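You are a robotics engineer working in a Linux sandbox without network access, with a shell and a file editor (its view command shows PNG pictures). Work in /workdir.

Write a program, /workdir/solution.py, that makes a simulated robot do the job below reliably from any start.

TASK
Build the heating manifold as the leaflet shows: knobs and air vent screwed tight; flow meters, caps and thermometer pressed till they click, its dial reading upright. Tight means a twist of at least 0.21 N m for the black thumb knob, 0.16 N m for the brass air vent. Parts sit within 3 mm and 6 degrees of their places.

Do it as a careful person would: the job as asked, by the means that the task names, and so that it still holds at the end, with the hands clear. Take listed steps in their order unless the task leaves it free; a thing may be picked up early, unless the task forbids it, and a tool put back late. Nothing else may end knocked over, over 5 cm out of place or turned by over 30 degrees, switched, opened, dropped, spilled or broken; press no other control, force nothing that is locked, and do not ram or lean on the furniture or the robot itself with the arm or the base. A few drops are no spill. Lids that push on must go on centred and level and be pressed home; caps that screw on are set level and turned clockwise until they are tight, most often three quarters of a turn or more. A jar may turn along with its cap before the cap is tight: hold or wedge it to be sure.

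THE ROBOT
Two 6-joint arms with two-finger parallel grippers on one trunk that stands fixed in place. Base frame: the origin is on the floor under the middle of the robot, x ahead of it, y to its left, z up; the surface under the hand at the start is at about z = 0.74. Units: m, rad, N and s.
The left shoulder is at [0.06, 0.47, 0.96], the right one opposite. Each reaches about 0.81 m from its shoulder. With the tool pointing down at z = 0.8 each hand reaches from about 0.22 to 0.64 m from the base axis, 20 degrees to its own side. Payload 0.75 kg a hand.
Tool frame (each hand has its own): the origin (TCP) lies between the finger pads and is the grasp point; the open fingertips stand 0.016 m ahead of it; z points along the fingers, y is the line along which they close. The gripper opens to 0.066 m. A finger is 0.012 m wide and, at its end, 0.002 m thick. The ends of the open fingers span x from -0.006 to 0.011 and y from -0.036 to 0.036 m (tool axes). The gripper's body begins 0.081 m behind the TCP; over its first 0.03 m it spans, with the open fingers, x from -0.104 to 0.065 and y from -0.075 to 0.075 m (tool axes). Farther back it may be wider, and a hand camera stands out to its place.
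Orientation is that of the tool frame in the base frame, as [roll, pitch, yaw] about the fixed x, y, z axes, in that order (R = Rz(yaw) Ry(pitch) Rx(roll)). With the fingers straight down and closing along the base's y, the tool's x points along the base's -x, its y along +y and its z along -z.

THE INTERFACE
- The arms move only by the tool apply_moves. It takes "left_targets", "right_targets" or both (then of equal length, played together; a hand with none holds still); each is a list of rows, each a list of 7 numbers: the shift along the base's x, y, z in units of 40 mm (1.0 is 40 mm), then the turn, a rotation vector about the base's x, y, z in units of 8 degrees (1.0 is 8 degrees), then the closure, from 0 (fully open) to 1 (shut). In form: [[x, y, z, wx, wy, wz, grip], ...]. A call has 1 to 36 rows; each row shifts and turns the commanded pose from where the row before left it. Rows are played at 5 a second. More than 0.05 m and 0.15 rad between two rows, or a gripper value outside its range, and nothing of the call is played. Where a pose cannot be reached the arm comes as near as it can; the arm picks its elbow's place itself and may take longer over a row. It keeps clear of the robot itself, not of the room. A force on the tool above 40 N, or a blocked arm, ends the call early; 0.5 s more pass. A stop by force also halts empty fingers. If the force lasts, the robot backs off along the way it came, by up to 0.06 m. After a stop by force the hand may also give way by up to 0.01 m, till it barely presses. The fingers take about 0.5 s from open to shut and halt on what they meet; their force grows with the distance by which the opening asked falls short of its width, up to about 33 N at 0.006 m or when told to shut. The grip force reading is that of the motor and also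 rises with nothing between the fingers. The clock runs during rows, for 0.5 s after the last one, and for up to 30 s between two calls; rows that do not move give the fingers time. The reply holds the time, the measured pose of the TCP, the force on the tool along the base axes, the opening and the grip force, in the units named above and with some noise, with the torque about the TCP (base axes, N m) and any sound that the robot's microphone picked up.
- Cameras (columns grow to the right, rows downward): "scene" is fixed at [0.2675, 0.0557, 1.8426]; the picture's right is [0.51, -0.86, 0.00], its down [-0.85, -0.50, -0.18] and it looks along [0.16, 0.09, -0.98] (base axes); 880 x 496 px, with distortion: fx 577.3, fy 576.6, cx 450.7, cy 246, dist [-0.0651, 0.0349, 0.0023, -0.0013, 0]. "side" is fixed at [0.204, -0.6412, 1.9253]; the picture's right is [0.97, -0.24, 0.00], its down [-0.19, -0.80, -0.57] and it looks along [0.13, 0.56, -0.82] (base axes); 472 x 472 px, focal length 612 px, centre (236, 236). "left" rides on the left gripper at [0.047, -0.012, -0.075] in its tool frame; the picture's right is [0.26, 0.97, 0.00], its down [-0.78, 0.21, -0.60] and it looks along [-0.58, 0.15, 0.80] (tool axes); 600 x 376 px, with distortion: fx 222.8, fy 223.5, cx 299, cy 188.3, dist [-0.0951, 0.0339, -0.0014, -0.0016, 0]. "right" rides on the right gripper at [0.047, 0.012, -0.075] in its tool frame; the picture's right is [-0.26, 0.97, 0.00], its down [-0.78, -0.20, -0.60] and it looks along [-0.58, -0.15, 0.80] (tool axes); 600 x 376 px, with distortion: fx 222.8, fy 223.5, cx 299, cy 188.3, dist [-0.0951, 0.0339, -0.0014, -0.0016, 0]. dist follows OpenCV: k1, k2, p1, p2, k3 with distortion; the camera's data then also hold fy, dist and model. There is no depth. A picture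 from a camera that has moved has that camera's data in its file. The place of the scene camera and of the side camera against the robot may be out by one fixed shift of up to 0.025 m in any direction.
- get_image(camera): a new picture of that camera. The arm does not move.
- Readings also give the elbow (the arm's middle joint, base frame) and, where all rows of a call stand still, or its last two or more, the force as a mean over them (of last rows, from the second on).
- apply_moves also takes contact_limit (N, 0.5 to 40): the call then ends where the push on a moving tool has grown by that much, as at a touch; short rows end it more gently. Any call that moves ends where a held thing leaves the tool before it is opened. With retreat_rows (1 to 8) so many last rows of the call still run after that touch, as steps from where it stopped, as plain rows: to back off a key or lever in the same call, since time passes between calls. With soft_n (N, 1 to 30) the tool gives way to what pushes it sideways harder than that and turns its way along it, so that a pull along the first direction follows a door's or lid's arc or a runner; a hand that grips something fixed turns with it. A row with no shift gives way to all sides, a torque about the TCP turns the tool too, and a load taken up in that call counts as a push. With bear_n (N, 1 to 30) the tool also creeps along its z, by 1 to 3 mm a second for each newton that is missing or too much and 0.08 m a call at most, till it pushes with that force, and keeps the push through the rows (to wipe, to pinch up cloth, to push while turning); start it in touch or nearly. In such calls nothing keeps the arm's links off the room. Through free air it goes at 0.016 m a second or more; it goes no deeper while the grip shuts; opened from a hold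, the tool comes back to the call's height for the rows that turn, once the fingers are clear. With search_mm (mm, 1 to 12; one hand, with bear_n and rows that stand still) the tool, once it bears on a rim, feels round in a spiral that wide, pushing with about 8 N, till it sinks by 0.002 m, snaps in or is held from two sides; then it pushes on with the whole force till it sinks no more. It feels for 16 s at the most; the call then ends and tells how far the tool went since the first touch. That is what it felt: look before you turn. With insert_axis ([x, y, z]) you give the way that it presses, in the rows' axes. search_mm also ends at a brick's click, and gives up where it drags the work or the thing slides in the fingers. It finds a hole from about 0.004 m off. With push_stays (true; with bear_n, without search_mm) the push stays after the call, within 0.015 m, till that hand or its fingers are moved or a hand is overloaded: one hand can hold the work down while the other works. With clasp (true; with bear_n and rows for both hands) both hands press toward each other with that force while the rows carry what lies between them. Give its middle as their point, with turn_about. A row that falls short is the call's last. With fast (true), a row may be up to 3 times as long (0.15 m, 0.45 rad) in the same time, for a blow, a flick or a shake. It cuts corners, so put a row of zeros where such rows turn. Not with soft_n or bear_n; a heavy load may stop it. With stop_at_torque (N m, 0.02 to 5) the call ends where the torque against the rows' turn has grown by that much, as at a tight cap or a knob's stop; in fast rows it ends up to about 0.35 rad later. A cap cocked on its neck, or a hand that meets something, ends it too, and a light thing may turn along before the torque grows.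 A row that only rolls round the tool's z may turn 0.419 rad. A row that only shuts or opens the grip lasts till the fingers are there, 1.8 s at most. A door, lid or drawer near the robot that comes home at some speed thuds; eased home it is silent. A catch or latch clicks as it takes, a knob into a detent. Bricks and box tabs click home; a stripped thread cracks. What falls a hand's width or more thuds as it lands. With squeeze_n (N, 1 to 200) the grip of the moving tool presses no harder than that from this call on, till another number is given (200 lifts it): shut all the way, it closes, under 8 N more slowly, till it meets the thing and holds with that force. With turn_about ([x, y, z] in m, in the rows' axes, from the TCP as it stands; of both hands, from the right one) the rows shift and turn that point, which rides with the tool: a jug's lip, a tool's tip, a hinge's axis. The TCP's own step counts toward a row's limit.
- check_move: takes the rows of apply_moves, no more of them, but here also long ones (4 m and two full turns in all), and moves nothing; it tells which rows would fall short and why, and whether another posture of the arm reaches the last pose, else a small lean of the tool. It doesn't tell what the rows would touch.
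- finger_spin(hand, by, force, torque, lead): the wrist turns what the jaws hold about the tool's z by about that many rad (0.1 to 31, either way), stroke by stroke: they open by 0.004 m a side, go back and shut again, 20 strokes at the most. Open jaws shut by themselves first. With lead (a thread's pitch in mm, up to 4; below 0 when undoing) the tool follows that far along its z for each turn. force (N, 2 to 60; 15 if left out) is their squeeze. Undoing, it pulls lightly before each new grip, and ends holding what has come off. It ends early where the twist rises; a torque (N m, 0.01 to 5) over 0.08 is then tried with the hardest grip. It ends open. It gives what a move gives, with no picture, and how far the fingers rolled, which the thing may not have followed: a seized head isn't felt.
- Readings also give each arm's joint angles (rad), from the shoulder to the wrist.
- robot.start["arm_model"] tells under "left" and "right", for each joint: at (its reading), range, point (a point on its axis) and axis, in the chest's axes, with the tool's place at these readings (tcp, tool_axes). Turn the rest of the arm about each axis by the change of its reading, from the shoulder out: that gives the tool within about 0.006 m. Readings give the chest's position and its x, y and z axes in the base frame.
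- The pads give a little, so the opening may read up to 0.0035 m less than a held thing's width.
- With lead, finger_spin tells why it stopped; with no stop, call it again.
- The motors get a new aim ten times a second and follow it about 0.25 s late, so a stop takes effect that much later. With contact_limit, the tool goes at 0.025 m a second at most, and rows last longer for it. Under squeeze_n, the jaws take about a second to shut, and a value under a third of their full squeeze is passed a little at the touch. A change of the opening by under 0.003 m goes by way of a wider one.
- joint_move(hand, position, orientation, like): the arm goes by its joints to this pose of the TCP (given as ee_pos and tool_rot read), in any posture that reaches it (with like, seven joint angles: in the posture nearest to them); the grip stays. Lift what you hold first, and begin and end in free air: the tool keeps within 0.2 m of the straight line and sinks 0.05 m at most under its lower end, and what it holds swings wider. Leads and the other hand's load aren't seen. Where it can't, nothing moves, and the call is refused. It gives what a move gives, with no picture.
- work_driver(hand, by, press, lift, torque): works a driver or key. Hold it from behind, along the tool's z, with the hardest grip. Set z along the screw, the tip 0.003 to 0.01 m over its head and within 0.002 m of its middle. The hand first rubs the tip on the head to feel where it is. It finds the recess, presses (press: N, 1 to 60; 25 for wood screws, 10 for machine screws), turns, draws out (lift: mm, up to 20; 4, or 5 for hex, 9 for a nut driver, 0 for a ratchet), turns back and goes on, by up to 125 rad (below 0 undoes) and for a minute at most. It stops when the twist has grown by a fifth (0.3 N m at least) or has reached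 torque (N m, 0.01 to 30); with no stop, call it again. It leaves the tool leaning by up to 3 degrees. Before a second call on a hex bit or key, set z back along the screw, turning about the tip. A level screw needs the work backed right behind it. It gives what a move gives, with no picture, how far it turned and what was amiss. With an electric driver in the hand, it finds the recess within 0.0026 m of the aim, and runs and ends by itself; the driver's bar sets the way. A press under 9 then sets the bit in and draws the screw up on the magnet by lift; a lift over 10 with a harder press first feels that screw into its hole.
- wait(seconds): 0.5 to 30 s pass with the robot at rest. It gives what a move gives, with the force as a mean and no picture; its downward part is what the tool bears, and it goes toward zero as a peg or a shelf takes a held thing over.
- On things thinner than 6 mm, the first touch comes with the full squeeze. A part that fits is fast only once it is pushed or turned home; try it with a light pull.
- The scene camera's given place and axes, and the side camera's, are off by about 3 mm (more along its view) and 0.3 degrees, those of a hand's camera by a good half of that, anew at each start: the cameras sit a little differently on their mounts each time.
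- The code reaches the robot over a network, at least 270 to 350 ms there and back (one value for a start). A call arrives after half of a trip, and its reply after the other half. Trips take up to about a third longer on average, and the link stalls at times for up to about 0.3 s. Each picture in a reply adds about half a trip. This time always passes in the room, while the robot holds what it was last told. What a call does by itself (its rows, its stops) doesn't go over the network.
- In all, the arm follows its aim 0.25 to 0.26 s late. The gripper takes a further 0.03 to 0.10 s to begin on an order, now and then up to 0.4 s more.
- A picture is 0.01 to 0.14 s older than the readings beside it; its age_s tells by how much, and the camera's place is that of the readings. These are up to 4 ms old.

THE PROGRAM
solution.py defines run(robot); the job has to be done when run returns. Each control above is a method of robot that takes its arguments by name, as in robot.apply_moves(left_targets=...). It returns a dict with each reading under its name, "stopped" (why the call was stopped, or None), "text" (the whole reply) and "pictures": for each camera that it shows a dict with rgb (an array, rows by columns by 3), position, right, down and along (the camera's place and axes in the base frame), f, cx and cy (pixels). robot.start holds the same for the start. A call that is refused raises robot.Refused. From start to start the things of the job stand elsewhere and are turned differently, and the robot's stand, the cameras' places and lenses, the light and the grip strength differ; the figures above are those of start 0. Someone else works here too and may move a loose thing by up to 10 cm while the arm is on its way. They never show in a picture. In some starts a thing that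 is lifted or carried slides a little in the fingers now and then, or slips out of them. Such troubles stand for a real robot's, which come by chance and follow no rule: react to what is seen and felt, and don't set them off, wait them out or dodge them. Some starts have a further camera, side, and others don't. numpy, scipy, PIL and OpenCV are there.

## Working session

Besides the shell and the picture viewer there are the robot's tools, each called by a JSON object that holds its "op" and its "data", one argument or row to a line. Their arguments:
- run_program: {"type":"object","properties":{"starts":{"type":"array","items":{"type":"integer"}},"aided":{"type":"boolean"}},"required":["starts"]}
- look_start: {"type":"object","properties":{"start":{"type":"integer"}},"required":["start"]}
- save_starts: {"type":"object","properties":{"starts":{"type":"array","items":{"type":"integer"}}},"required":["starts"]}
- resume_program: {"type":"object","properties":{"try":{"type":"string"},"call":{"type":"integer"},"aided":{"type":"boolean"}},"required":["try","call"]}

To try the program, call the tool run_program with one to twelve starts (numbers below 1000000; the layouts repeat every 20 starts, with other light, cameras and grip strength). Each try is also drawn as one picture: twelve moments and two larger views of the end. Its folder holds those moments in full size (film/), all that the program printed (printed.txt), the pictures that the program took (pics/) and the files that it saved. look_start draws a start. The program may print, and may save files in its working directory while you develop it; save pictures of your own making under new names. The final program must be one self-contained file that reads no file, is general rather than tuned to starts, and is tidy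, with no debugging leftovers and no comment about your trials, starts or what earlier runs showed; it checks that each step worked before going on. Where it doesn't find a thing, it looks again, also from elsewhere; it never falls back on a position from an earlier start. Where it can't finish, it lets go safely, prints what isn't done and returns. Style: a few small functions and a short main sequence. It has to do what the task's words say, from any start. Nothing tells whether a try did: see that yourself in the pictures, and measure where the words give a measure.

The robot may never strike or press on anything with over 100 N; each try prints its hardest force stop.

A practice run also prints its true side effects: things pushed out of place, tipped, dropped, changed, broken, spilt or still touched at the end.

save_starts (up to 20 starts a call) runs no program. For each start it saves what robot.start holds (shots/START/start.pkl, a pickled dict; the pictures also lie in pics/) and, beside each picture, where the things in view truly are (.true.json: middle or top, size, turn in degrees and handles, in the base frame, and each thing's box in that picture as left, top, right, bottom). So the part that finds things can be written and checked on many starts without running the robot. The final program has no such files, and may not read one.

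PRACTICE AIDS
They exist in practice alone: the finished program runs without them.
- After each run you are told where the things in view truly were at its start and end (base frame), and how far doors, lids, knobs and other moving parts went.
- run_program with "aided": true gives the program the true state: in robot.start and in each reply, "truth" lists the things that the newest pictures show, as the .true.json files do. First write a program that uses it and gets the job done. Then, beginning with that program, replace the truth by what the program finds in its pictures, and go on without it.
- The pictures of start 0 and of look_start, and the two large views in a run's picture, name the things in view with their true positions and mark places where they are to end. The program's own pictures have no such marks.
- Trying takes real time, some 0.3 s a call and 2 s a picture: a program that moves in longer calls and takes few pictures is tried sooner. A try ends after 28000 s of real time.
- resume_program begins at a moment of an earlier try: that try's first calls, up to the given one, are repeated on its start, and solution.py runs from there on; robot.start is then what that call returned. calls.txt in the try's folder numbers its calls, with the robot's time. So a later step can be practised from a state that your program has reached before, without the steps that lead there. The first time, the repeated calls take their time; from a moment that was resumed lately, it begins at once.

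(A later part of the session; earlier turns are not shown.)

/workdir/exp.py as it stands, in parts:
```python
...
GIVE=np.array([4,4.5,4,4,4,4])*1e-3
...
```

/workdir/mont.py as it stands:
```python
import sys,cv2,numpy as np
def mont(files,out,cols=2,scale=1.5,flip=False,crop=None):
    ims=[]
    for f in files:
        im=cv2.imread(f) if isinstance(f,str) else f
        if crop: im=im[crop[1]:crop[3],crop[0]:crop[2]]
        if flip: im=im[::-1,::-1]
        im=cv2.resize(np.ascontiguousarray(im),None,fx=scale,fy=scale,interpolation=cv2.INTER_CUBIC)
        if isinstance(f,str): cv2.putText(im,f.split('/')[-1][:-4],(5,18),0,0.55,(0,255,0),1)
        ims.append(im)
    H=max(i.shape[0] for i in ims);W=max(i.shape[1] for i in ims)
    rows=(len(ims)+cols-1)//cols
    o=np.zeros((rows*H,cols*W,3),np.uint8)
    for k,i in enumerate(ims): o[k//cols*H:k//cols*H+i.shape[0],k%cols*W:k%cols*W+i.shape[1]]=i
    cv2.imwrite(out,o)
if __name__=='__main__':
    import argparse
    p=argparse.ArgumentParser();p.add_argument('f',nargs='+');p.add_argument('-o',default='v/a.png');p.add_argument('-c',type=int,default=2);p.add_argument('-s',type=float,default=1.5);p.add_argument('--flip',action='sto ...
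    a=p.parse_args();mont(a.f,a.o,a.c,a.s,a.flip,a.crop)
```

{"op": "run_program", "data": {
  "starts": [0,20,40,60,80],
  "aided": true
}}

```text
start 0: the program ran to its end; ended at 669 s after 331 calls; force stops 3, the hardest at 40 N; side effects: none; picture: runs/019_start0/film.png
truly, at the start (base frame, m): red-banded supply bar middle [0.374, 0.113, 0.762], turned -92.0 degrees; blue-banded return bar middle [0.29, 0.049, 0.762], turned -86.0 degrees; clamp bridge middle [0.331, -0.21, 0.747], turned 17.0 degrees; clamp bridge middle [0.5, -0.119, 0.747], turned 98.0 degrees; brass valve insert middle [0.367, 0.492, 0.754], turned -83.0 degrees; brass valve insert middle [0.518, 0.265, 0.754], turned -8.0 degrees; brass valve insert middle [0.428, 0.056, 0.754], turned -10.0 degrees; brass valve insert middle [0.468, 0.516, 0.754], turned -95.0 degrees; black thumb knob middle [0.644, -0.203, 0.749], turned 107.0 degrees; black thumb knob middle [0.64, -0.092, 0.749], turned -36.0 degrees; flow meter middle [0.255, 0.349, 0.769], turned 24.0 degrees; blue valve cap middle [0.515, -0.217, 0.757], turned -168.0 degrees; flow meter middle [0.271, 0.276, 0.769], turned 14.0 degrees; blue valve cap middle [0.639, 0.044, 0.757], turned -170.0 degrees; flow meter middle [0.286, 0.43, 0.769], turned -91.0 degrees; blue valve cap middle [0.41, -0.175, 0.757], turned -148.0 degrees
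truly, at the end (base frame, m): red-banded supply bar middle [0.556, 0.1, 0.786], turned -90.0 degrees; blue-banded return bar middle [0.482, 0.099, 0.786], turned -90.0 degrees; clamp bridge middle [0.331, -0.21, 0.747], turned 17.0 degrees; clamp bridge middle [0.525, -0.022, 0.794], turned 90.0 degrees; brass valve insert middle [0.367, 0.492, 0.754], turned -83.0 degrees; brass valve insert middle [0.518, 0.265, 0.754], turned -8.0 degrees; brass valve insert middle [0.428, 0.056, 0.754], turned -10.0 degrees; brass valve insert middle [0.468, 0.516, 0.754], turned -95.0 degrees; black thumb knob middle [0.526, -0.022, 0.811], turned 104.0 degrees; black thumb knob middle [0.64, -0.092, 0.749], turned -36.0 degrees; flow meter middle [0.255, 0.349, 0.769], turned 24.0 degrees; blue valve cap middle [0.515, -0.217, 0.757], turned -168.0 degrees; flow meter middle [0.271, 0.276, 0.769], turned 14.0 degrees; blue valve cap middle [0.639, 0.044, 0.757], turned -170.0 degrees; flow meter middle [0.286, 0.43, 0.769], turned -91.0 degrees; blue valve cap middle [0.41, -0.175, 0.757], turned -148.0 degrees
 , -10. ,   7.3]), [0.7, 0.08, 0.12]) w 28.2 fit 0.61 (524.7 -20.1 803.3 | lean 0.0 0.0 yaw -0.0)
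14 t 504 turned 101 [526.2 -19.5 819.8] (array([ -7.5, -10.4,   1.7]), [0.72, -0.18, 0.17]) w 29.4 fit 0.69 (524.9 -20.2 803.3 | lean -0.0 0.0 yaw 0.0)
15 t 523 turned 101 [526.2 -19.7 821.7] (array([-4.1, -6.4,  4.4]), [0.56, -0.3, 0.18]) w 28.4 fit 0.63 (524.9 -20.5 802.8 | lean 0.0 0.1 yaw -0.0)
16 t 543 turned 100 [522.5 -19.  814.5] (array([-3.8, -7.6,  2.8]), [0.5, -0.14, 0.2]) w 28.6 fit 0.61 (524.8 -20.3 802.3 | lean 0.0 0.0 yaw -0.0)
17 t 560 turned 101 [526.2 -19.7 820.7] (array([-4.1, -7.2,  4.4]), [0.65, 0.0, 0.16]) w 28.9 fit 0.61 (524.7 -20.2 802.3 | lean 0.0 0.1 yaw -0.0)
18 t 578 turned 101 [523.7 -19.2 814.2] (array([-2.8, -6.5,  2. ]), [0.48, -0.23, 0.17]) w 28.0 fit 0.67 (524.8 -20.1 801.8 | lean 0.0 -0.0 yaw 0.0)
19 t 594 turned 102 [525.3 -19.3 819.4] (array([-6.1, -9.3,  2.8]), [0.58, -0.03, 0.09]) w 28.3 fit 0.61 (524.7 -20.6 801.8 | lean 0.0 0.0 yaw -0.0)
20 t 613 turned 101 [524.7 -19.5 818. ] (array([-6.3, -8.9,  3.9]), [0.72, -0.11, 0.17]) w 28.9 fit 0.73 (525.0 -20.3 801.4 | lean 0.0 -0.0 yaw 0.0)
21 t 633 turned 101 [526.3 -19.2 819.3] (array([ -7. , -10.7,   5.7]), [0.44, 0.1, 0.18]) w 28.4 fit 0.63 (524.8 -20.3 801.2 | lean 0.0 0.1 yaw -0.0)
      [314 t=648] apply_moves stopped in row 5 (right hand): the torque grew by the amount asked; the commanded pose is now the measured one | stopped in row 5 (right hand): the torque grew by the amount asked; the commanded pose is now the measured one
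22 t 648 turned 19 [524.  -22.5 812.1] (array([-8.3, -3.4, -2.4]), [0.17, -0.33, -0.43]) w 28.4 fit 0.66 (524.6 -20.4 801.2 | lean 0.0 0.0 yaw -0.0)
      [321 t=656] apply_moves stopped in row 2 (right hand): the torque grew by the amount asked; the commanded pose is now the measured one | stopped in row 2 (right hand): the torque grew by the amount asked; the commanded pose is now the measured one
23 t 656 turned 1 [525.1 -20.9 816.7] (array([-10.6,  -4.1,  -2.1]), [-0.08, -0.23, -0.37]) w 28.9 fit 0.65 (524.6 -20.5 801.3 | lean 0.0 0.1 yaw -0.0)
      [326 t=663] apply_moves stopped in row 3 (right hand): the torque grew by the amount asked; the commanded pose is now the measured one | stopped in row 3 (right hand): the torque grew by the amount asked; the commanded pose is now the measured one
24 t 663 turned 2 [525.  -21.4 818. ] (array([-9.9, -5.6,  0.5]), [-0.09, -0.2, -0.35]) w 28.8 fit 0.68 (524.6 -20.6 801.4 | lean 0.0 0.0 yaw -0.0)

start 20: the program ran to its end; ended at 358 s after 225 calls; force stops 0; side effects: none; picture: runs/019_start20/film.png
truly, at the start (base frame, m): red-banded supply bar middle [0.374, 0.113, 0.762], turned -92.0 degrees; blue-banded return bar middle [0.29, 0.049, 0.762], turned -86.0 degrees; clamp bridge middle [0.331, -0.21, 0.747], turned 17.0 degrees; clamp bridge middle [0.5, -0.119, 0.747], turned 98.0 degrees; brass valve insert middle [0.367, 0.492, 0.754], turned -83.0 degrees; brass valve insert middle [0.518, 0.265, 0.754], turned -8.0 degrees; brass valve insert middle [0.428, 0.056, 0.754], turned -10.0 degrees; brass valve insert middle [0.468, 0.516, 0.754], turned -95.0 degrees; black thumb knob middle [0.644, -0.203, 0.749], turned 107.0 degrees; black thumb knob middle [0.64, -0.092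, 0.749], turned -36.0 degrees; flow meter middle [0.255, 0.349, 0.769], turned 24.0 degrees; blue valve cap middle [0.515, -0.217, 0.757], turned -168.0 degrees; flow meter middle [0.271, 0.276, 0.769], turned 14.0 degrees; blue valve cap middle [0.639, 0.044, 0.757], turned -170.0 degrees; flow meter middle [0.286, 0.43, 0.769], turned -91.0 degrees; blue valve cap middle [0.41, -0.175, 0.757], turned -148.0 degrees
truly, at the end (base frame, m): red-banded supply bar middle [0.374, 0.114, 0.762], turned -92.0 degrees; blue-banded return bar middle [0.29, 0.048, 0.762], turned -86.0 degrees; clamp bridge middle [0.331, -0.21, 0.747], turned 17.0 degrees; clamp bridge middle [0.5, -0.119, 0.747], turned 98.0 degrees; brass valve insert middle [0.295, 0.09, 0.786], turned -145.0 degrees; brass valve insert middle [0.518, 0.265, 0.754], turned -8.0 degrees; brass valve insert middle [0.428, 0.056, 0.754], turned -10.0 degrees; brass valve insert middle [0.468, 0.516, 0.754], turned -95.0 degrees; black thumb knob middle [0.644, -0.203, 0.749], turned 107.0 degrees; black thumb knob middle [0.64, -0.092, 0.749], turned -36.0 degrees; flow meter middle [0.382, 0.113, 0.8], turned 6.0 degrees; blue valve cap middle [0.515, -0.217, 0.757], turned -168.0 degrees; flow meter middle [0.385, 0.197, 0.8], turned 17.0 degrees; blue valve cap middle [0.639, 0.044, 0.757], turned -170.0 degrees; flow meter middle [0.286, 0.43, 0.769], turned -91.0 degrees; blue valve cap middle [0.295, 0.09, 0.788], turned -121.0 degrees
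.0] [ 0.85  0.72  1.05  0.    1.14 -0.01]
cal 0.7 0.75 [-3.5 -3.6 0.2 | 1.7 2.7 -1.2]
  travel miss [0.9 -0.3 -4.1 | -0.9 -1.3 0.2] [ 0.67  0.92  0.7   0.14  1.48 -0.79]
cal 0.7 0.97 [-0.6 -0.3 0.2 | 0.2 0.2 -0.1]
  travel miss [-1.0 0.1 -5.5 | 2.3 1.0 0.3] [ 1.09  0.76  1.06 -0.35  1.1   1.  ]
cal 0.64 0.72 [1.3 1.1 2.0 | 0.1 -0.1 0.1]
  travel miss [-1.9 -0.1 -5.5 | -0.2 -0.9 0.4] [ 1.1   0.49  1.52  0.08  0.97 -0.03]
fit return bar 0.58 0.99 (298.5 48.5 741.7 | lean -0.8 -0.1 yaw 4.0) [1.0 -0.0 0.6 | 0.1 -0.8 -0.0]
  travel miss [-0.0 -1.7 -4.5 | -0.4 0.2 -0.3] [ 0.67  0.35  1.92  0.08  0.53 -0.04]
fit cap 0.68 1.0 (406.8 -173.7 740.9 | lean -0.1 0.0 yaw 0.0) [-3.2 1.3 0.9 | -0.0 -0.1 -0.0]
  down [1.6 0.7 -0.2 | -0.3 -0.9 -0.1]
fit cap 0.76 1.0 (406.5 -172.7 740.5 | lean -0.3 0.0 yaw 0.1) [-0.2 0.9 -0.5 | 0.0 -0.1 0.1]
  settle True 1 [-0.2 0.1 -0.4 | -0.6 -0.6 -0.1]
  shut 27.8 24.2 (array([-2.1, -0.7,  3.2]), [-0.02, -0.12, 0.07])
  lift [0.2 1.3 1.9 | 0.2 -0.2 0.5] 28.1 (array([ 0.8,  1. , -6.6]), [0.12, -0.18, -0.05])
inhand cap 0.76 0.95 (406.4 -173.6 797.8 | lean -0.2 0.4 yaw -0.2) [0.3 0.7 -0.3 | -0.1 -0.1 0.3] w 28.099999999999998
  travel miss [-3.4 0.6 5.1 | 0.4 -0.3 0.2] [ 1.13  0.75  1.1   0.1   0.96 -0.04]
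inhand cap 0.62 0.96 (295.8 88.4 821.6 | lean 0.9 0.2 yaw 27.7) [0.0 -0.1 0.1 | 0.6 -0.1 0.5] w 27.900000000000002
ref 0.61 0.4 chi 0 [-0.1 0.6 0.4 | 0.1 0.1 -0.1]
  creep [0.3 -2.2 -2.0 | -0.9 -1.1 -0.1]
inhand cap 0.64 0.96 (294.6 91.9 817.0 | lean 1.4 -0.8 yaw 27.4) [-0.2 -0.1 0.1 | -0.1 0.2 0.2] w 27.900000000000002
ref 0.61 0.39 chi 1 [0.0 0.6 0.4 | 0.1 0.1 -0.1]
  settle True 6 [0.4 0.3 0.2 | -0.5 -0.0 -0.3]
lower 32 [0.3 -0.3 30.5 | 0.6 0.0 -0.1] (array([-0.3, -0.6,  2.7]), [-0.17, 0.2, 0.06])
lower 25 [0.2 0.3 27.0 | 0.7 0.0 -0.0] (array([0.2, 0.7, 3.1]), [-0.17, 0.15, 0.0])
lower 3 [-1.1 0.4 3.0 | 0.8 -0.1 -0.0] (array([0.4, 1.4, 3.5]), [-0.24, 0.04, 0.01])
lower 0 [-0.6 0.6 2.2 | 0.9 -0.1 0.2] (array([-0.4,  0.8,  5.4]), [-0.25, -0.01, 0.06])
      [219 t=350] apply_moves None | heard: snap
press 8 [-1.1 0.8 0.9 | 1.0 -0.2 0.2] (array([-0.1,  1.2, 16.2]), [-0.34, -0.09, 0.06]) w 27.6
eased [-1.1 0.7 1.0 | 0.8 -0.1 0.0] (array([-3.6, -6.6,  4.2]), [0.27, -0.24, -0.03]) w 27.6
inhand cap 0.68 0.96 (294.5 91.1 773.0 | lean 0.0 -0.7 yaw 27.0) [0.2 0.1 0.1 | -0.3 -0.0 0.0] w 27.599999999999998
fit cap 0.62 1.0 (295.2 90.7 773.5 | lean -0.1 -0.1 yaw 27.0) [-0.1 -0.3 0.8 | -0.0 -0.2 -0.0]
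   truth [0.295, 0.09, 0.788] [0.77, 0.805] 0

start 40: the program ran to its end; ended at 455 s after 236 calls; force stops 0; side effects: none; picture: runs/019_start40/film.png
truly, at the start (base frame, m): red-banded supply bar middle [0.374, 0.113, 0.762], turned -92.0 degrees; blue-banded return bar middle [0.29, 0.049, 0.762], turned -86.0 degrees; clamp bridge middle [0.331, -0.21, 0.747], turned 17.0 degrees; clamp bridge middle [0.5, -0.119, 0.747], turned 98.0 degrees; brass valve insert middle [0.367, 0.492, 0.754], turned -83.0 degrees; brass valve insert middle [0.518, 0.265, 0.754], turned -8.0 degrees; brass valve insert middle [0.428, 0.056, 0.754], turned -10.0 degrees; brass valve insert middle [0.468, 0.516, 0.754], turned -95.0 degrees; black thumb knob middle [0.644, -0.203, 0.749], turned 107.0 degrees; black thumb knob middle [0.64, -0.092, 0.749], turned -36.0 degrees; flow meter middle [0.255, 0.349, 0.769], turned 24.0 degrees; blue valve cap middle [0.515, -0.217, 0.757], turned -168.0 degrees; flow meter middle [0.271, 0.276, 0.769], turned 14.0 degrees; blue valve cap middle [0.639, 0.044, 0.757], turned -170.0 degrees; flow meter middle [0.286, 0.43, 0.769], turned -91.0 degrees; blue valve cap middle [0.41, -0.175, 0.757], turned -148.0 degrees
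truly, at the end (base frame, m): red-banded supply bar middle [0.556, 0.1, 0.786], turned -90.0 degrees; blue-banded return bar middle [0.29, 0.049, 0.762], turned -86.0 degrees; clamp bridge middle [0.331, -0.21, 0.747], turned 17.0 degrees; clamp bridge middle [0.5, -0.119, 0.747], turned 98.0 degrees; brass valve insert middle [0.367, 0.492, 0.754], turned -83.0 degrees; brass valve insert middle [0.518, 0.265, 0.754], turned -8.0 degrees; brass valve insert middle [0.428, 0.056, 0.754], turned -10.0 degrees; brass valve insert middle [0.468, 0.516, 0.754], turned -95.0 degrees; black thumb knob middle [0.644, -0.203, 0.749], turned 107.0 degrees; black thumb knob middle [0.64, -0.092, 0.749], turned -36.0 degrees; flow meter middle [0.255, 0.349, 0.769], turned 24.0 degrees; blue valve cap middle [0.515, -0.217, 0.757], turned -168.0 degrees; flow meter middle [0.271, 0.276, 0.769], turned 14.0 degrees; blue valve cap middle [0.639, 0.044, 0.757], turned -170.0 degrees; flow meter middle [0.286, 0.43, 0.769], turned -91.0 degrees; blue valve cap middle [0.41, -0.175, 0.757], turned -148.0 degrees
9.3] (array([-9.3,  5.8, -1. ]), [0.17, -0.64, 0.18]) w 29.4 fit 0.57 (559.0 14.5 800.0 | lean 0.2 0.0 yaw -0.0)
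12 t 309 turned 80 [563.8  20.9 846.1] (array([-9.3,  6. , -0.9]), [-0.02, -0.58, 0.25]) w 30.9 fit 0.57 (559.3 14.8 799.6 | lean 0.2 0.1 yaw -0.0)
13 t 325 turned 81 [564.6  19.9 846.9] (array([-9.9,  6.9, -0.5]), [0.07, -0.64, 0.2]) w 31.1 fit 0.55 (560.1 14.7 799.1 | lean 0.1 0.1 yaw -0.0)
14 t 341 turned 80 [563.6  21.6 841.8] (array([-10. ,   5.7,   1.1]), [-0.07, -0.47, 0.18]) w 30.7 fit 0.54 (559.9 14.9 798.7 | lean 0.1 0.0 yaw -0.0)
15 t 356 turned 80 [564.7  19.2 844.3] (array([-10.2,   6.7,  -0.4]), [0.01, -0.65, 0.18]) w 30.8 fit 0.59 (560.4 13.5 798.6 | lean 0.2 0.0 yaw -0.0)
16 t 373 turned 80 [564.9  18.7 845.3] (array([-10.9,   7.1,   1.2]), [0.09, -0.56, 0.12]) w 31.1 fit 0.58 (560.3 14.6 797.9 | lean 0.0 0.2 yaw -0.0)
17 t 391 turned 80 [562.6  19.3 842.5] (array([-5.7,  2.3,  1.5]), [0.02, -0.55, 0.2]) w 30.8 fit 0.56 (560.6 15.0 797.6 | lean 0.2 0.0 yaw -0.0)
18 t 405 turned 79 [568.5  27.6 844.3] (array([-13.8,  11.4,   2.6]), [0.03, -0.28, 0.26]) w 28.0 fit 0.52 (560.7 13.4 797.6 | lean 0.1 -0.1 yaw 0.0)
19 t 420 turned 79 [563.2  15.3 845.1] (array([-12.5,   6.9,  -0.2]), [0.07, -0.37, 0.66]) w 31.1 fit 0.54 (560.7 14.2 797.5 | lean -0.0 0.1 yaw 0.0)
      [217 t=433] apply_moves stopped in row 3 (left hand): the torque grew by the amount asked; the commanded pose is now the measured one | stopped in row 3 (left hand): the torque grew by the amount asked; the commanded pose is now the measured one
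20 t 433 turned 5 [562.5  15.1 851. ] (array([-9. , 12.1, -0.1]), [-0.26, 0.01, -0.38]) w 31.0 fit 0.54 (561.6 14.5 797.5 | lean 0.1 0.1 yaw -0.0)
      [225 t=442] apply_moves stopped in row 3 (left hand): the torque grew by the amount asked; the commanded pose is now the measured one | stopped in row 3 (left hand): the torque grew by the amount asked; the commanded pose is now the measured one
21 t 442 turned 2 [561.1  15.2 845.2] (array([-8.6, 11.9, -1.3]), [-0.44, 0.0, -0.34]) w 30.7 fit 0.56 (561.7 14.4 797.4 | lean 0.1 0.0 yaw -0.0)
      [232 t=450] apply_moves stopped in row 3 (left hand): the torque grew by the amount asked; the commanded pose is now the measured one | stopped in row 3 (left hand): the torque grew by the amount asked; the commanded pose is now the measured one
22 t 450 turned 2 [560.2  15.  843.1] (array([-7.9, 11.1, -0.5]), [-0.29, 0.01, -0.36]) w 30.6 fit 0.52 (561.7 14.4 797.4 | lean 0.1 0.0 yaw -0.0)

start 60: the program ran to its end; ended at 843 s after 398 calls; force stops 1, the hardest at 40 N; side effects: none; picture: runs/019_start60/film.png
truly, at the start (base frame, m): red-banded supply bar middle [0.374, 0.113, 0.762], turned -92.0 degrees; blue-banded return bar middle [0.29, 0.049, 0.762], turned -86.0 degrees; clamp bridge middle [0.331, -0.21, 0.747], turned 17.0 degrees; clamp bridge middle [0.5, -0.119, 0.747], turned 98.0 degrees; brass valve insert middle [0.367, 0.492, 0.754], turned -83.0 degrees; brass valve insert middle [0.518, 0.265, 0.754], turned -8.0 degrees; brass valve insert middle [0.428, 0.056, 0.754], turned -10.0 degrees; brass valve insert middle [0.468, 0.516, 0.754], turned -95.0 degrees; black thumb knob middle [0.644, -0.203, 0.749], turned 107.0 degrees; black thumb knob middle [0.64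, -0.092, 0.749], turned -36.0 degrees; flow meter middle [0.255, 0.349, 0.769], turned 24.0 degrees; blue valve cap middle [0.515, -0.217, 0.757], turned -168.0 degrees; flow meter middle [0.271, 0.276, 0.769], turned 14.0 degrees; blue valve cap middle [0.639, 0.044, 0.757], turned -170.0 degrees; flow meter middle [0.286, 0.43, 0.769], turned -91.0 degrees; blue valve cap middle [0.41, -0.175, 0.757], turned -148.0 degrees
truly, at the end (base frame, m): red-banded supply bar middle [0.556, 0.101, 0.786], turned -90.0 degrees; blue-banded return bar middle [0.29, 0.049, 0.762], turned -86.0 degrees; clamp bridge middle [0.331, -0.21, 0.747], turned 17.0 degrees; clamp bridge middle [0.5, -0.119, 0.747], turned 98.0 degrees; brass valve insert middle [0.367, 0.492, 0.754], turned -83.0 degrees; brass valve insert middle [0.518, 0.265, 0.754], turned -8.0 degrees; brass valve insert middle [0.428, 0.056, 0.754], turned -10.0 degrees; brass valve insert middle [0.468, 0.516, 0.754], turned -95.0 degrees; black thumb knob middle [0.644, -0.203, 0.749], turned 107.0 degrees; black thumb knob middle [0.64, -0.092, 0.749], turned -36.0 degrees; flow meter middle [0.255, 0.349, 0.769], turned 24.0 degrees; blue valve cap middle [0.515, -0.217, 0.757], turned -168.0 degrees; flow meter middle [0.271, 0.276, 0.769], turned 14.0 degrees; blue valve cap middle [0.639, 0.044, 0.757], turned -170.0 degrees; flow meter middle [0.286, 0.43, 0.769], turned -91.0 degrees; blue valve cap middle [0.41, -0.175, 0.757], turned -148.0 degrees
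62.8  18.7 842.2] (array([-10.3,   6.1,   2.4]), [0.0, -0.36, 0.43]) w 30.9 fit 0.52 (561.2 15.2 796.6 | lean 0.0 0.1 yaw -0.0)
29 t 594 turned 81 [557.    7.2 848.2] (array([-8. ,  2.1,  0.7]), [0.04, -0.58, 0.33]) w 28.5 fit 0.54 (561.6 14.7 796.4 | lean 0.1 0.2 yaw -0.0)
30 t 609 turned 79 [561.2  14.4 842. ] (array([-9.6,  4.2,  1.8]), [0.06, -0.36, 0.47]) w 30.6 fit 0.55 (562.0 15.3 796.5 | lean 0.1 -0.1 yaw 0.0)
31 t 626 turned 78 [563.2  15.6 845.1] (array([-8.4,  5. ,  3.7]), [0.15, -0.15, 0.36]) w 30.8 fit 0.53 (561.3 15.0 796.8 | lean 0.1 0.1 yaw -0.0)
32 t 643 turned 78 [562.8  19.2 841.1] (array([-11. ,   6.4,   5. ]), [-0.04, -0.27, 0.45]) w 30.8 fit 0.49 (561.1 15.3 796.7 | lean 0.1 0.0 yaw -0.0)
33 t 662 turned 79 [558.7   9.2 846.1] (array([-9. ,  2.2,  1.6]), [-0.02, -0.39, 0.66]) w 29.2 fit 0.51 (561.5 15.0 796.5 | lean 0.1 0.1 yaw -0.0)
34 t 678 turned 79 [561.6  14.6 842.2] (array([-8.8,  4. ,  2.4]), [0.06, -0.37, 0.48]) w 30.5 fit 0.53 (561.7 15.1 796.4 | lean 0.1 0.1 yaw 0.0)
35 t 694 turned 79 [563.1  16.5 844.2] (array([-8.7,  5.3,  3.8]), [0.09, -0.37, 0.5]) w 30.9 fit 0.53 (560.9 15.4 796.6 | lean 0.1 0.1 yaw -0.0)
36 t 711 turned 77 [566.4  24.6 842.4] (array([-13.3,   9.6,   3.4]), [-0.11, -0.25, 0.57]) w 30.0 fit 0.51 (561.5 15.0 796.8 | lean 0.1 0.1 yaw -0.0)
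37 t 725 turned 79 [560.6  12.3 844.7] (array([-10.7,   4.3,  -0.5]), [0.09, -0.49, 0.57]) w 30.6 fit 0.55 (561.6 15.1 796.9 | lean 0.1 0.1 yaw -0.0)
38 t 742 turned 80 [563.5  19.8 836.6] (array([-6.5,  3.3,  0.7]), [0.25, -0.55, 0.43]) w 29.2 fit 0.55 (561.2 15.1 796.9 | lean 0.0 0.1 yaw -0.0)
39 t 757 turned 79 [562.5  17.7 843.3] (array([-11.5,   7.5,   0.2]), [0.07, -0.35, 0.53]) w 31.0 fit 0.52 (560.8 14.9 797.1 | lean -0.1 0.1 yaw 0.0)
40 t 774 turned 77 [567.8  28.3 841.1] (array([-13. ,  10.9,   6.4]), [-0.03, -0.19, 0.42]) w 27.8 fit 0.54 (560.6 14.8 796.7 | lean 0.1 0.1 yaw -0.0)
41 t 788 turned 80 [560.7  12.6 844.2] (array([-9.9,  4.4, -0.3]), [0.13, -0.51, 0.5]) w 30.3 fit 0.53 (561.8 15.1 796.8 | lean -0.0 0.0 yaw 0.0)
42 t 804 turned 79 [562.8  18.6 843.2] (array([-11.6,   7.4,   3.6]), [0.01, -0.35, 0.5]) w 30.9 fit 0.54 (561.1 15.2 796.7 | lean 0.0 0.0 yaw -0.0)
43 t 818 turned 79 [562.1  14.9 842.8] (array([-10.8,   5.9,   0.3]), [0.13, -0.4, 0.5]) w 30.8 fit 0.54 (561.3 15.0 797.1 | lean 0.0 0.0 yaw 0.0)
44 t 834 turned 79 [562.7  18.9 842. ] (array([-11.9,   7.4,   3. ]), [0.06, -0.4, 0.52]) w 30.8 fit 0.54 (560.9 15.1 796.6 | lean 0.1 0.1 yaw -0.0)

start 80: the program ran to its end; ended at 731 s after 389 calls; force stops 10, the hardest at 40 N; side effects: none; picture: runs/019_start80/film.png
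truly, at the start (base frame, m): red-banded supply bar middle [0.374, 0.113, 0.762], turned -92.0 degrees; blue-banded return bar middle [0.29, 0.049, 0.762], turned -86.0 degrees; clamp bridge middle [0.331, -0.21, 0.747], turned 17.0 degrees; clamp bridge middle [0.5, -0.119, 0.747], turned 98.0 degrees; brass valve insert middle [0.367, 0.492, 0.754], turned -83.0 degrees; brass valve insert middle [0.518, 0.265, 0.754], turned -8.0 degrees; brass valve insert middle [0.428, 0.056, 0.754], turned -10.0 degrees; brass valve insert middle [0.468, 0.516, 0.754], turned -95.0 degrees; black thumb knob middle [0.644, -0.203, 0.749], turned 107.0 degrees; black thumb knob middle [0.64, -0.092, 0.749], turned -36.0 degrees; flow meter middle [0.255, 0.349, 0.769], turned 24.0 degrees; blue valve cap middle [0.515, -0.217, 0.757], turned -168.0 degrees; flow meter middle [0.271, 0.276, 0.769], turned 14.0 degrees; blue valve cap middle [0.639, 0.044, 0.757], turned -170.0 degrees; flow meter middle [0.286, 0.43, 0.769], turned -91.0 degrees; blue valve cap middle [0.41, -0.175, 0.757], turned -148.0 degrees
truly, at the end (base frame, m): red-banded supply bar middle [0.56, 0.099, 0.792], turned -92.0 degrees; blue-banded return bar middle [0.481, 0.099, 0.786], turned -90.0 degrees; clamp bridge middle [0.331, -0.21, 0.747], turned 17.0 degrees; clamp bridge middle [0.526, -0.023, 0.795], turned 89.0 degrees; brass valve insert middle [0.367, 0.492, 0.754], turned -83.0 degrees; brass valve insert middle [0.518, 0.265, 0.754], turned -8.0 degrees; brass valve insert middle [0.428, 0.056, 0.754], turned -10.0 degrees; brass valve insert middle [0.468, 0.516, 0.754], turned -95.0 degrees; black thumb knob middle [0.526, -0.022, 0.812], turned -41.0 degrees; black thumb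 knob middle [0.64, -0.092, 0.749], turned -36.0 degrees; flow meter middle [0.255, 0.349, 0.769], turned 24.0 degrees; blue valve cap middle [0.515, -0.217, 0.757], turned -168.0 degrees; flow meter middle [0.271, 0.276, 0.769], turned 14.0 degrees; blue valve cap middle [0.639, 0.044, 0.757], turned -170.0 degrees; flow meter middle [0.286, 0.43, 0.769], turned -91.0 degrees; blue valve cap middle [0.41, -0.175, 0.757], turned -148.0 degrees
-8.7,  4.4]), [0.67, -0.16, 0.14]) w 28.8 fit 0.59 (524.6 -20.2 802.1 | lean 0.0 -0.0 yaw -0.0)
18 t 604 turned 101 [526.8 -20.1 822.8] (array([-6.9, -9.5,  6.9]), [0.51, -0.16, 0.23]) w 28.2 fit 0.64 (524.3 -20.8 802.3 | lean 0.1 0.0 yaw -0.0)
19 t 620 turned 99 [524.7 -19.7 820.7] (array([-4.1, -8.1,  4.3]), [0.45, 0.01, 0.36]) w 28.0 fit 0.63 (524.3 -20.6 802.2 | lean 0.0 0.0 yaw -0.0)
20 t 637 turned 98 [520.3 -19.4 816.9] (array([ -8.2, -10.5,   6.5]), [0.39, -0.03, 0.48]) w 28.3 fit 0.62 (524.1 -20.6 802.1 | lean 0.0 -0.0 yaw 0.0)
      [346 t=650] apply_moves stopped in row 8 (right hand): the force on the tool passed its limit at 40 N (the readings are from after the stop); the commanded pose is now the measured one | stopped in row 8 (right hand): the force on the tool passed its limit at 40 N (the readings are from after the stop); the commanded pose is now the measured one
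21 t 650 turned 30 [527.5 -14.1 819.2] (array([-2.2,  1.6, -0.5]), [0.18, -0.27, -0.24]) w 27.8 fit 0.61 (524.4 -20.9 802.1 | lean 0.0 0.1 yaw -0.0)
22 t 665 turned 99 [520.6 -19.4 814.6] (array([-7.6, -9.8,  5.4]), [0.3, -0.18, 0.39]) w 28.2 fit 0.65 (524.4 -20.5 801.9 | lean 0.0 -0.0 yaw 0.0)
23 t 682 turned 99 [519.9 -19.2 814.5] (array([-7.5, -9.8,  6.4]), [0.35, -0.06, 0.38]) w 28.4 fit 0.59 (524.2 -20.3 801.7 | lean -0.0 -0.0 yaw -0.0)
      [368 t=694] apply_moves stopped in row 8 (right hand): the force on the tool passed its limit at 40 N (the readings are from after the stop); the commanded pose is now the measured one | stopped in row 8 (right hand): the force on the tool passed its limit at 40 N (the readings are from after the stop); the commanded pose is now the measured one
24 t 694 turned 30 [527.1 -14.7 817.1] (array([-2.2,  1.8, -5.2]), [0.15, -0.27, -0.33]) w 28.0 fit 0.61 (524.3 -20.8 802.2 | lean 0.1 0.0 yaw -0.0)
25 t 710 turned 99 [520.2 -19.3 814.3] (array([ -7.6, -10. ,   5.3]), [0.29, -0.19, 0.34]) w 28.4 fit 0.63 (524.2 -20.5 801.9 | lean 0.0 0.0 yaw -0.0)
      [384 t=724] apply_moves stopped in row 9 (right hand): the force on the tool passed its limit at 40 N (the readings are from after the stop); the commanded pose is now the measured one | stopped in row 9 (right hand): the force on the tool passed its limit at 40 N (the readings are from after the stop); the commanded pose is now the measured one
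26 t 724 turned 36 [528.2 -14.4 820. ] (array([-0.4,  1.8, -0.3]), [0.16, -0.26, -0.29]) w 27.8 fit 0.61 (524.3 -21.0 802.2 | lean 0.1 0.1 yaw -0.0)
```

```bash
cd /workdir && grep -e '^press' -e heard -e '^lower' -e truth -e shut -e FAIL -e '^fit therm' -e '^eased' runs/019_start20/printed.txt | cut -c1-130 | head -50; echo; grep -e sink -e ' turned ' runs/019_start40/printed.txt | cut -c1-150 | head -9;  grep -e ' turned ' runs/019_start60/printed.txt | cut -c1-150 | sed -n '17,28p'; echo; grep -e sink -e stopped -e lower -e '^ref' -e inhand -e MOVED -e settle runs/019_start80/printed.txt | cut -c1-130 | head -24
```

```text
  shut 18.7 23.9 (array([-0.5,  0.7,  3.6]), [-0.17, -0.2, -0.08])
lower 15 [1.0 -0.5 16.0 | 0.5 0.1 -0.2] (array([ 0.8, -0.7,  3.6]), [0.15, 0.2, 0.07])
lower 8 [1.9 -1.3 12.0 | -0.0 -0.1 -0.2] (array([-1.7,  1.3, 12.2]), [0.27, 0.25, -0.06])
lower 3 [-0.7 -0.3 1.2 | 0.5 0.7 0.3] (array([ 0.6, -0.3,  5.2]), [0.12, 0.2, 0.03])
      [48 t=78] apply_moves None | heard: snap
lower 0 [-0.8 0.2 0.5 | 0.4 0.8 0.4] (array([-2.9,  2.3,  7. ]), [-0.17, -0.06, 0.03])
press 8 [-0.6 0.3 0.2 | 0.4 0.6 0.5] (array([-0.4,  0.2, 18.8]), [0.09, 0.41, 0.11]) w 18.7
press 14 [-0.6 0.4 0.2 | 0.4 0.6 0.6] (array([-3.6,  3.4, 21.3]), [-0.37, 0.02, 0.09]) w 18.7
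press 20 [-0.4 0.4 0.1 | 0.4 0.6 0.6] (array([-3.9,  3.1, 30.4]), [-0.05, 0.15, 0.06]) w 18.7
press 26 [-0.4 0.3 0.0 | 0.3 0.7 0.5] (array([-2.9,  2.6, 36.9]), [-0.07, 0.37, 0.21]) w 18.7
eased [-0.5 0.2 0.0 | 0.2 0.7 0.4] (array([-3.4,  3.3,  7.9]), [-0.08, -0.15, 0.09]) w 18.7
   truth [0.385, 0.197, 0.8] [0.771, 0.829] 0
  shut 13.8 24.2 (array([-0.6,  0.1,  2.3]), [-0.1, -0.08, 0.06])
lower 15 [-0.2 -0.1 14.4 | 0.7 0.3 -0.3] (array([ 0.9, -0.4,  3.4]), [0.21, 0.06, -0.02])
lower 8 [1.0 -1.5 12.8 | 0.3 0.2 -0.1] (array([-1.8,  2.2, 10.1]), [0.34, 0.18, -0.1])
lower 3 [1.3 -1.0 3.1 | 0.2 0.0 0.5] (array([0.7, 0.1, 7.7]), [0.17, 0.17, 0.02])
lower 0 [1.0 -0.9 2.1 | 0.4 -0.1 0.0] (array([-1.8,  3. ,  9.1]), [-0.08, 0.01, 0.02])
press 8 [1.1 -0.9 1.5 | 0.4 -0.1 -0.3] (array([-3.1,  4.1, 20.5]), [0.1, -0.08, -0.04]) w 13.8
      [89 t=143] apply_moves None | heard: snap
press 14 [-1.2 0.9 -1.2 | 0.8 0.2 -0.6] (array([-3. ,  3.1, 25.4]), [0.31, 0.06, -0.03]) w 13.8
eased [-1.3 0.9 -1.2 | 0.9 0.3 -0.6] (array([-1.1,  1. ,  9.4]), [0.32, 0.01, -0.08]) w 13.8
   truth [0.382, 0.113, 0.8] [0.771, 0.829] 0
   truth [0.385, 0.197, 0.8] [0.771, 0.829] 0
fit thermometer 0.58 1.0 (635.1 279.9 743.3 | lean -0.2 -0.4 yaw -0.0) [0.1 -3.1 3.3 | 0.4 -0.2 -0.0]
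fit thermometer 0.58 1.0 (635.9 280.0 741.9 | lean -0.3 -0.2 yaw -0.0) [0.8 0.0 -1.4 | -0.2 -0.1 -0.0]
  shut 34.7 23.4 (array([ 1. , -0.4,  2.1]), [0.09, 0.15, 0.03])
lower 15 [-0.2 0.1 15.0 | -0.6 0.6 0.1] (array([-0.8,  1.2,  2.8]), [0.19, 0.14, 0.05])
lower 8 [1.3 -2.5 14.6 | -1.2 0.0 -0.4] (array([-1.8,  2.5,  9.6]), [0.32, 0.12, -0.07])
lower 3 [1.4 -3.5 7.6 | -1.6 -0.1 0.0] (array([ 0.3, -1.6, 11.8]), [0.21, 0.19, -0.01])
lower 0 [1.4 -3.6 7.1 | -1.7 0.0 -0.1] (array([-2. ,  3.9, 15.4]), [-0.01, -0.02, -0.02])
      [126 t=200] apply_moves None | heard: snap
press 8 [0.1 -1.1 0.6 | -0.8 0.3 0.1] (array([-2.1,  4.3, 21.2]), [-0.3, -0.09, 0.02]) w 34.4
eased [-0.1 -1.0 0.5 | -0.8 0.3 -0.1] (array([-2.7,  4.4, 10. ]), [-0.22, -0.18, -0.05]) w 34.4
fit thermometer 0.53 1.0 (304.7 -37.8 773.1 | lean 0.6 2.0 yaw -46.1) [0.7 -1.2 2.1 | -2.0 0.6 -0.0]
  shut 17.6 23.8 (array([-0.9, -0.1,  3.3]), [0.02, 0.16, -0.03])
lower 15 [-0.4 -0.2 15.8 | -1.0 0.5 -0.3] (array([ 0.4, -0.9,  3. ]), [0.2, 0.1, -0.04])
lower 8 [-0.0 -0.7 9.0 | -1.1 0.3 0.1] (array([ 0.5, -0.9,  3.6]), [0.22, 0.09, 0.0])
lower 3 [-0.6 -0.1 3.3 | -0.8 0.5 0.1] (array([-0.6, -0.2,  3.7]), [0.13, 0.08, -0.05])
   truth [0.295, 0.09, 0.786] [0.771, 0.8] 0
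  shut 27.8 24.2 (array([-2.1, -0.7,  3.2]), [-0.02, -0.12, 0.07])
lower 32 [0.3 -0.3 30.5 | 0.6 0.0 -0.1] (array([-0.3, -0.6,  2.7]), [-0.17, 0.2, 0.06])
lower 25 [0.2 0.3 27.0 | 0.7 0.0 -0.0] (array([0.2, 0.7, 3.1]), [-0.17, 0.15, 0.0])
lower 3 [-1.1 0.4 3.0 | 0.8 -0.1 -0.0] (array([0.4, 1.4, 3.5]), [-0.24, 0.04, 0.01])
lower 0 [-0.6 0.6 2.2 | 0.9 -0.1 0.2] (array([-0.4,  0.8,  5.4]), [-0.25, -0.01, 0.06])
      [219 t=350] apply_moves None | heard: snap
press 8 [-1.1 0.8 0.9 | 1.0 -0.2 0.2] (array([-0.1,  1.2, 16.2]), [-0.34, -0.09, 0.06]) w 27.6
eased [-1.1 0.7 1.0 | 0.8 -0.1 0.0] (array([-3.6, -6.6,  4.2]), [0.27, -0.24, -0.03]) w 27.6
   truth [0.295, 0.09, 0.788] [0.77, 0.805] 0

  sink 15 [0.6 0.2 17.8 | 0.3 0.1 0.2] (array([ 1. , -0.5, -2.6]), [0.1, 0.26, -0.07])
  sink 4 [-0.3 0.4 5.9 | 0.4 0.0 0.2] (array([-10.7,   6. ,  -1.5]), [0.02, -0.24, 0.08])
  sink 16 [-0.1 0.3 16.3 | -1.0 0.1 0.2] (array([ 1.4, -1.3,  1.6]), [0.11, 0.22, 0.01])
  sink 8 [-0.2 -0.4 10.0 | -1.3 -0.2 0.2] (array([-0.2, -0.2,  5.5]), [0.02, 0.02, 0.0])
0 t 116 turned 40 [567.2  15.1 850.3] (array([-12.8,   8. ,   3.1]), [0.01, -0.31, 0.18]) w 30.7 fit 0.52 (565.4 14.8 801.2 | lean -0.1 0.1 yaw 0.0)
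1 t 132 turned 80 [566.6  15.3 847.9] (array([-11.9,   7.6,   3.1]), [-0.01, -0.38, 0.16]) w 30.6 fit 0.54 (565.4 16.0 800.8 | lean -0.1 0.0 yaw 0.0)
2 t 148 turned 80 [562.7  13.8 848.2] (array([-8.3,  3.2,  1.8]), [-0.01, -0.51, 0.14]) w 30.4 fit 0.53 (565.2 15.7 800.5 | lean -0.1 -0.0 yaw -0.0)
3 t 164 turned 81 [563.9  16.1 843.2] (array([-9.7,  4.4,  1.9]), [0.12, -0.65, 0.16]) w 29.0 fit 0.53 (565.6 15.8 800.4 | lean -0.1 0.1 yaw 0.0)
4 t 177 turned 81 [564.5  14.7 845.8] (array([-11.5,   5.3,  -1.2]), [0.13, -0.59, 0.17]) w 29.8 fit 0.44 (564.8 15.0 800.2 | lean -0.2 0.0 yaw 0.0)
16 t 396 turned 81 [563.5  18.8 845.6] (array([-9.2,  6. ,  3.1]), [0.06, -0.57, 0.17]) w 30.7 fit 0.56 (560.9 15.0 797.2 | lean 0.1 0.1 yaw -0.0)
17 t 410 turned 81 [564.5  18.4 842.1] (array([-10.8,   6.9,   0.2]), [0.07, -0.58, 0.19]) w 31.0 fit 0.55 (560.8 15.0 797.4 | lean 0.0 -0.0 yaw -0.0)
18 t 426 turned 79 [563.1  19.5 843.2] (array([-11.5,   7.9,   3.9]), [-0.02, -0.35, 0.5]) w 30.7 fit 0.53 (561.1 15.3 796.5 | lean 0.1 0.0 yaw -0.0)
19 t 440 turned 79 [563.   16.3 843.4] (array([-11.6,   6.9,   0.2]), [0.12, -0.38, 0.47]) w 30.9 fit 0.53 (560.6 15.1 796.9 | lean 0.0 0.1 yaw -0.0)
20 t 455 turned 78 [562.3  20.1 841.8] (array([-11.3,   6.9,   2.8]), [-0.05, -0.36, 0.49]) w 30.8 fit 0.53 (560.8 15.1 797.0 | lean 0.1 0.2 yaw -0.0)
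21 t 470 turned 80 [562.8  18.4 843.7] (array([-12.3,   7.8,   0.5]), [0.03, -0.45, 0.5]) w 31.1 fit 0.53 (561.1 15.1 796.8 | lean -0.0 0.0 yaw -0.0)
22 t 485 turned 79 [562.6  18.8 841.9] (array([-12.3,   7.8,   3.4]), [0.03, -0.3, 0.49]) w 31.1 fit 0.55 (560.9 15.2 797.1 | lean 0.1 0.1 yaw -0.0)
23 t 499 turned 79 [562.8  16.8 844.2] (array([-11.6,   7.1,   0.9]), [0.13, -0.35, 0.47]) w 31.3 fit 0.56 (560.5 15.0 797.0 | lean 0.0 0.1 yaw -0.0)
24 t 515 turned 78 [562.3  20.2 842. ] (array([-11.5,   7.5,   2.5]), [-0.01, -0.28, 0.47]) w 31.0 fit 0.53 (561.1 15.2 796.9 | lean 0.1 0.1 yaw -0.0)
25 t 529 turned 80 [559.7  10.4 845.9] (array([-8.2,  1.3, -1.6]), [0.11, -0.67, 0.7]) w 29.5 fit 0.53 (561.5 15.1 796.9 | lean 0.0 0.1 yaw 0.0)
26 t 545 turned 79 [563.   16.6 843.9] (array([-9.9,  5.2,  4. ]), [0.02, -0.25, 0.43]) w 30.8 fit 0.53 (561.0 15.0 796.7 | lean 0.0 0.1 yaw -0.0)
27 t 564 turned 78 [563.1  16.6 845.7] (array([-12.1,   7.6,   1.7]), [0.04, -0.26, 0.49]) w 30.8 fit 0.54 (561.3 15.2 797.0 | lean 0.1 0.0 yaw 0.0)

  settle True 4 [-0.5 -0.0 0.6 | 0.5 -0.2 -0.5]
inhand supply bar 0.41 0.71 (377.3 112.6 792.1 | lean 0.9 -0.0 yaw -1.9) [-0.4 0.1 -0.8 | -0.7 0.4 0.2] w 44.8
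inhand supply bar 0.47 0.71 (562.5 99.5 799.0 | lean 0.2 -1.4 yaw -0.2) [-0.0 0.6 0.7 | 0.7 -0.1 -0.1] w 44.8
ref 0.63 0.08 chi 1 [-1.8 0.2 -3.0 | 0.2 0.2 -0.1]
inhand supply bar 0.46 0.71 (561.0 102.1 782.6 | lean 0.2 -0.6 yaw -0.2) [0.0 -0.1 0.0 | -0.1 -0.1 -0.0] w 44.8
ref 0.44 0.13 chi 3 [4.4 -1.6 6.0 | -0.4 -0.9 0.1]
      [44 t=76] apply_moves stopped in row 2 (left hand): the force on the tool passed its limit at 40 N (the readings are from af
      [46 t=80] apply_moves stopped in row 4 (left hand): the force on the tool passed its limit at 40 N (the readings are from af
      [47 t=81] apply_moves stopped in row 3 (left hand): the force on the tool passed its limit at 40 N (the readings are from af
      [49 t=85] apply_moves stopped in row 5 (left hand): the force on the tool passed its limit at 40 N (the readings are from af
      [52 t=89] apply_moves stopped in row 5 (left hand): the force on the tool passed its limit at 40 N (the readings are from af
      [55 t=94] apply_moves stopped in row 5 (left hand): the force on the tool passed its limit at 40 N (the readings are from af
  settle False 16 [1.6 -2.3 19.0 | -0.9 0.6 2.6]
  sink 15 [-1.1 2.0 0.3 | 0.8 -0.7 -2.2] (array([ 4.1,  2.4, -5. ]), [0.45, 0.49, -1.12])
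  sink 4 [-0.9 1.1 0.6 | 0.5 0.1 0.8] (array([-3.7,  7.4, -3.3]), [0.44, 0.38, -0.92])
lower -4 [-0.3 -1.1 -0.2 | -0.2 0.2 1.7] (array([-14.7,  13.4,   6. ]), [0.24, 0.17, -0.54])
  settle True 4 [0.5 -0.1 2.1 | 0.7 0.1 -0.1]
inhand return bar 0.49 0.7 (291.1 49.3 792.0 | lean 0.7 -0.7 yaw 3.7) [-0.8 0.8 -0.6 | 0.1 0.1 0.1] w 44.6
inhand return bar 0.48 0.7 (488.3 97.9 799.4 | lean -0.1 0.5 yaw -0.2) [0.2 -0.0 -0.2 | -0.1 -0.5 -0.0] w 44.6
ref 0.35 0.32 chi 43 [0.0 0.0 0.0 | 0.0 0.0 0.0]
inhand return bar 0.48 0.7 (489.7 100.6 789.6 | lean -0.7 0.1 yaw -0.3) [0.0 -0.1 -0.1 | -0.1 0.1 -0.0] w 44.6
ref 0.33 0.33 chi 30 [0.0 0.0 0.0 | 0.0 0.0 0.0]
      [92 t=149] apply_moves stopped in row 2 (left hand): the force on the tool passed its limit at 40 N (the readings are from a
  settle False 8 [2.4 -1.8 20.4 | -1.2 -1.5 -0.2]
```

```bash
cd /workdir
python3 mont.py shots/{1,2,3,4,5,6}/pics/000_scene.png -s 1 -c 2 -o v/a.png; python3 mont.py shots/{7,10,11,12,13,16}/pics/000_scene.png -s 1 -c 2 -o v/b.png
```

```text
(no output)
```

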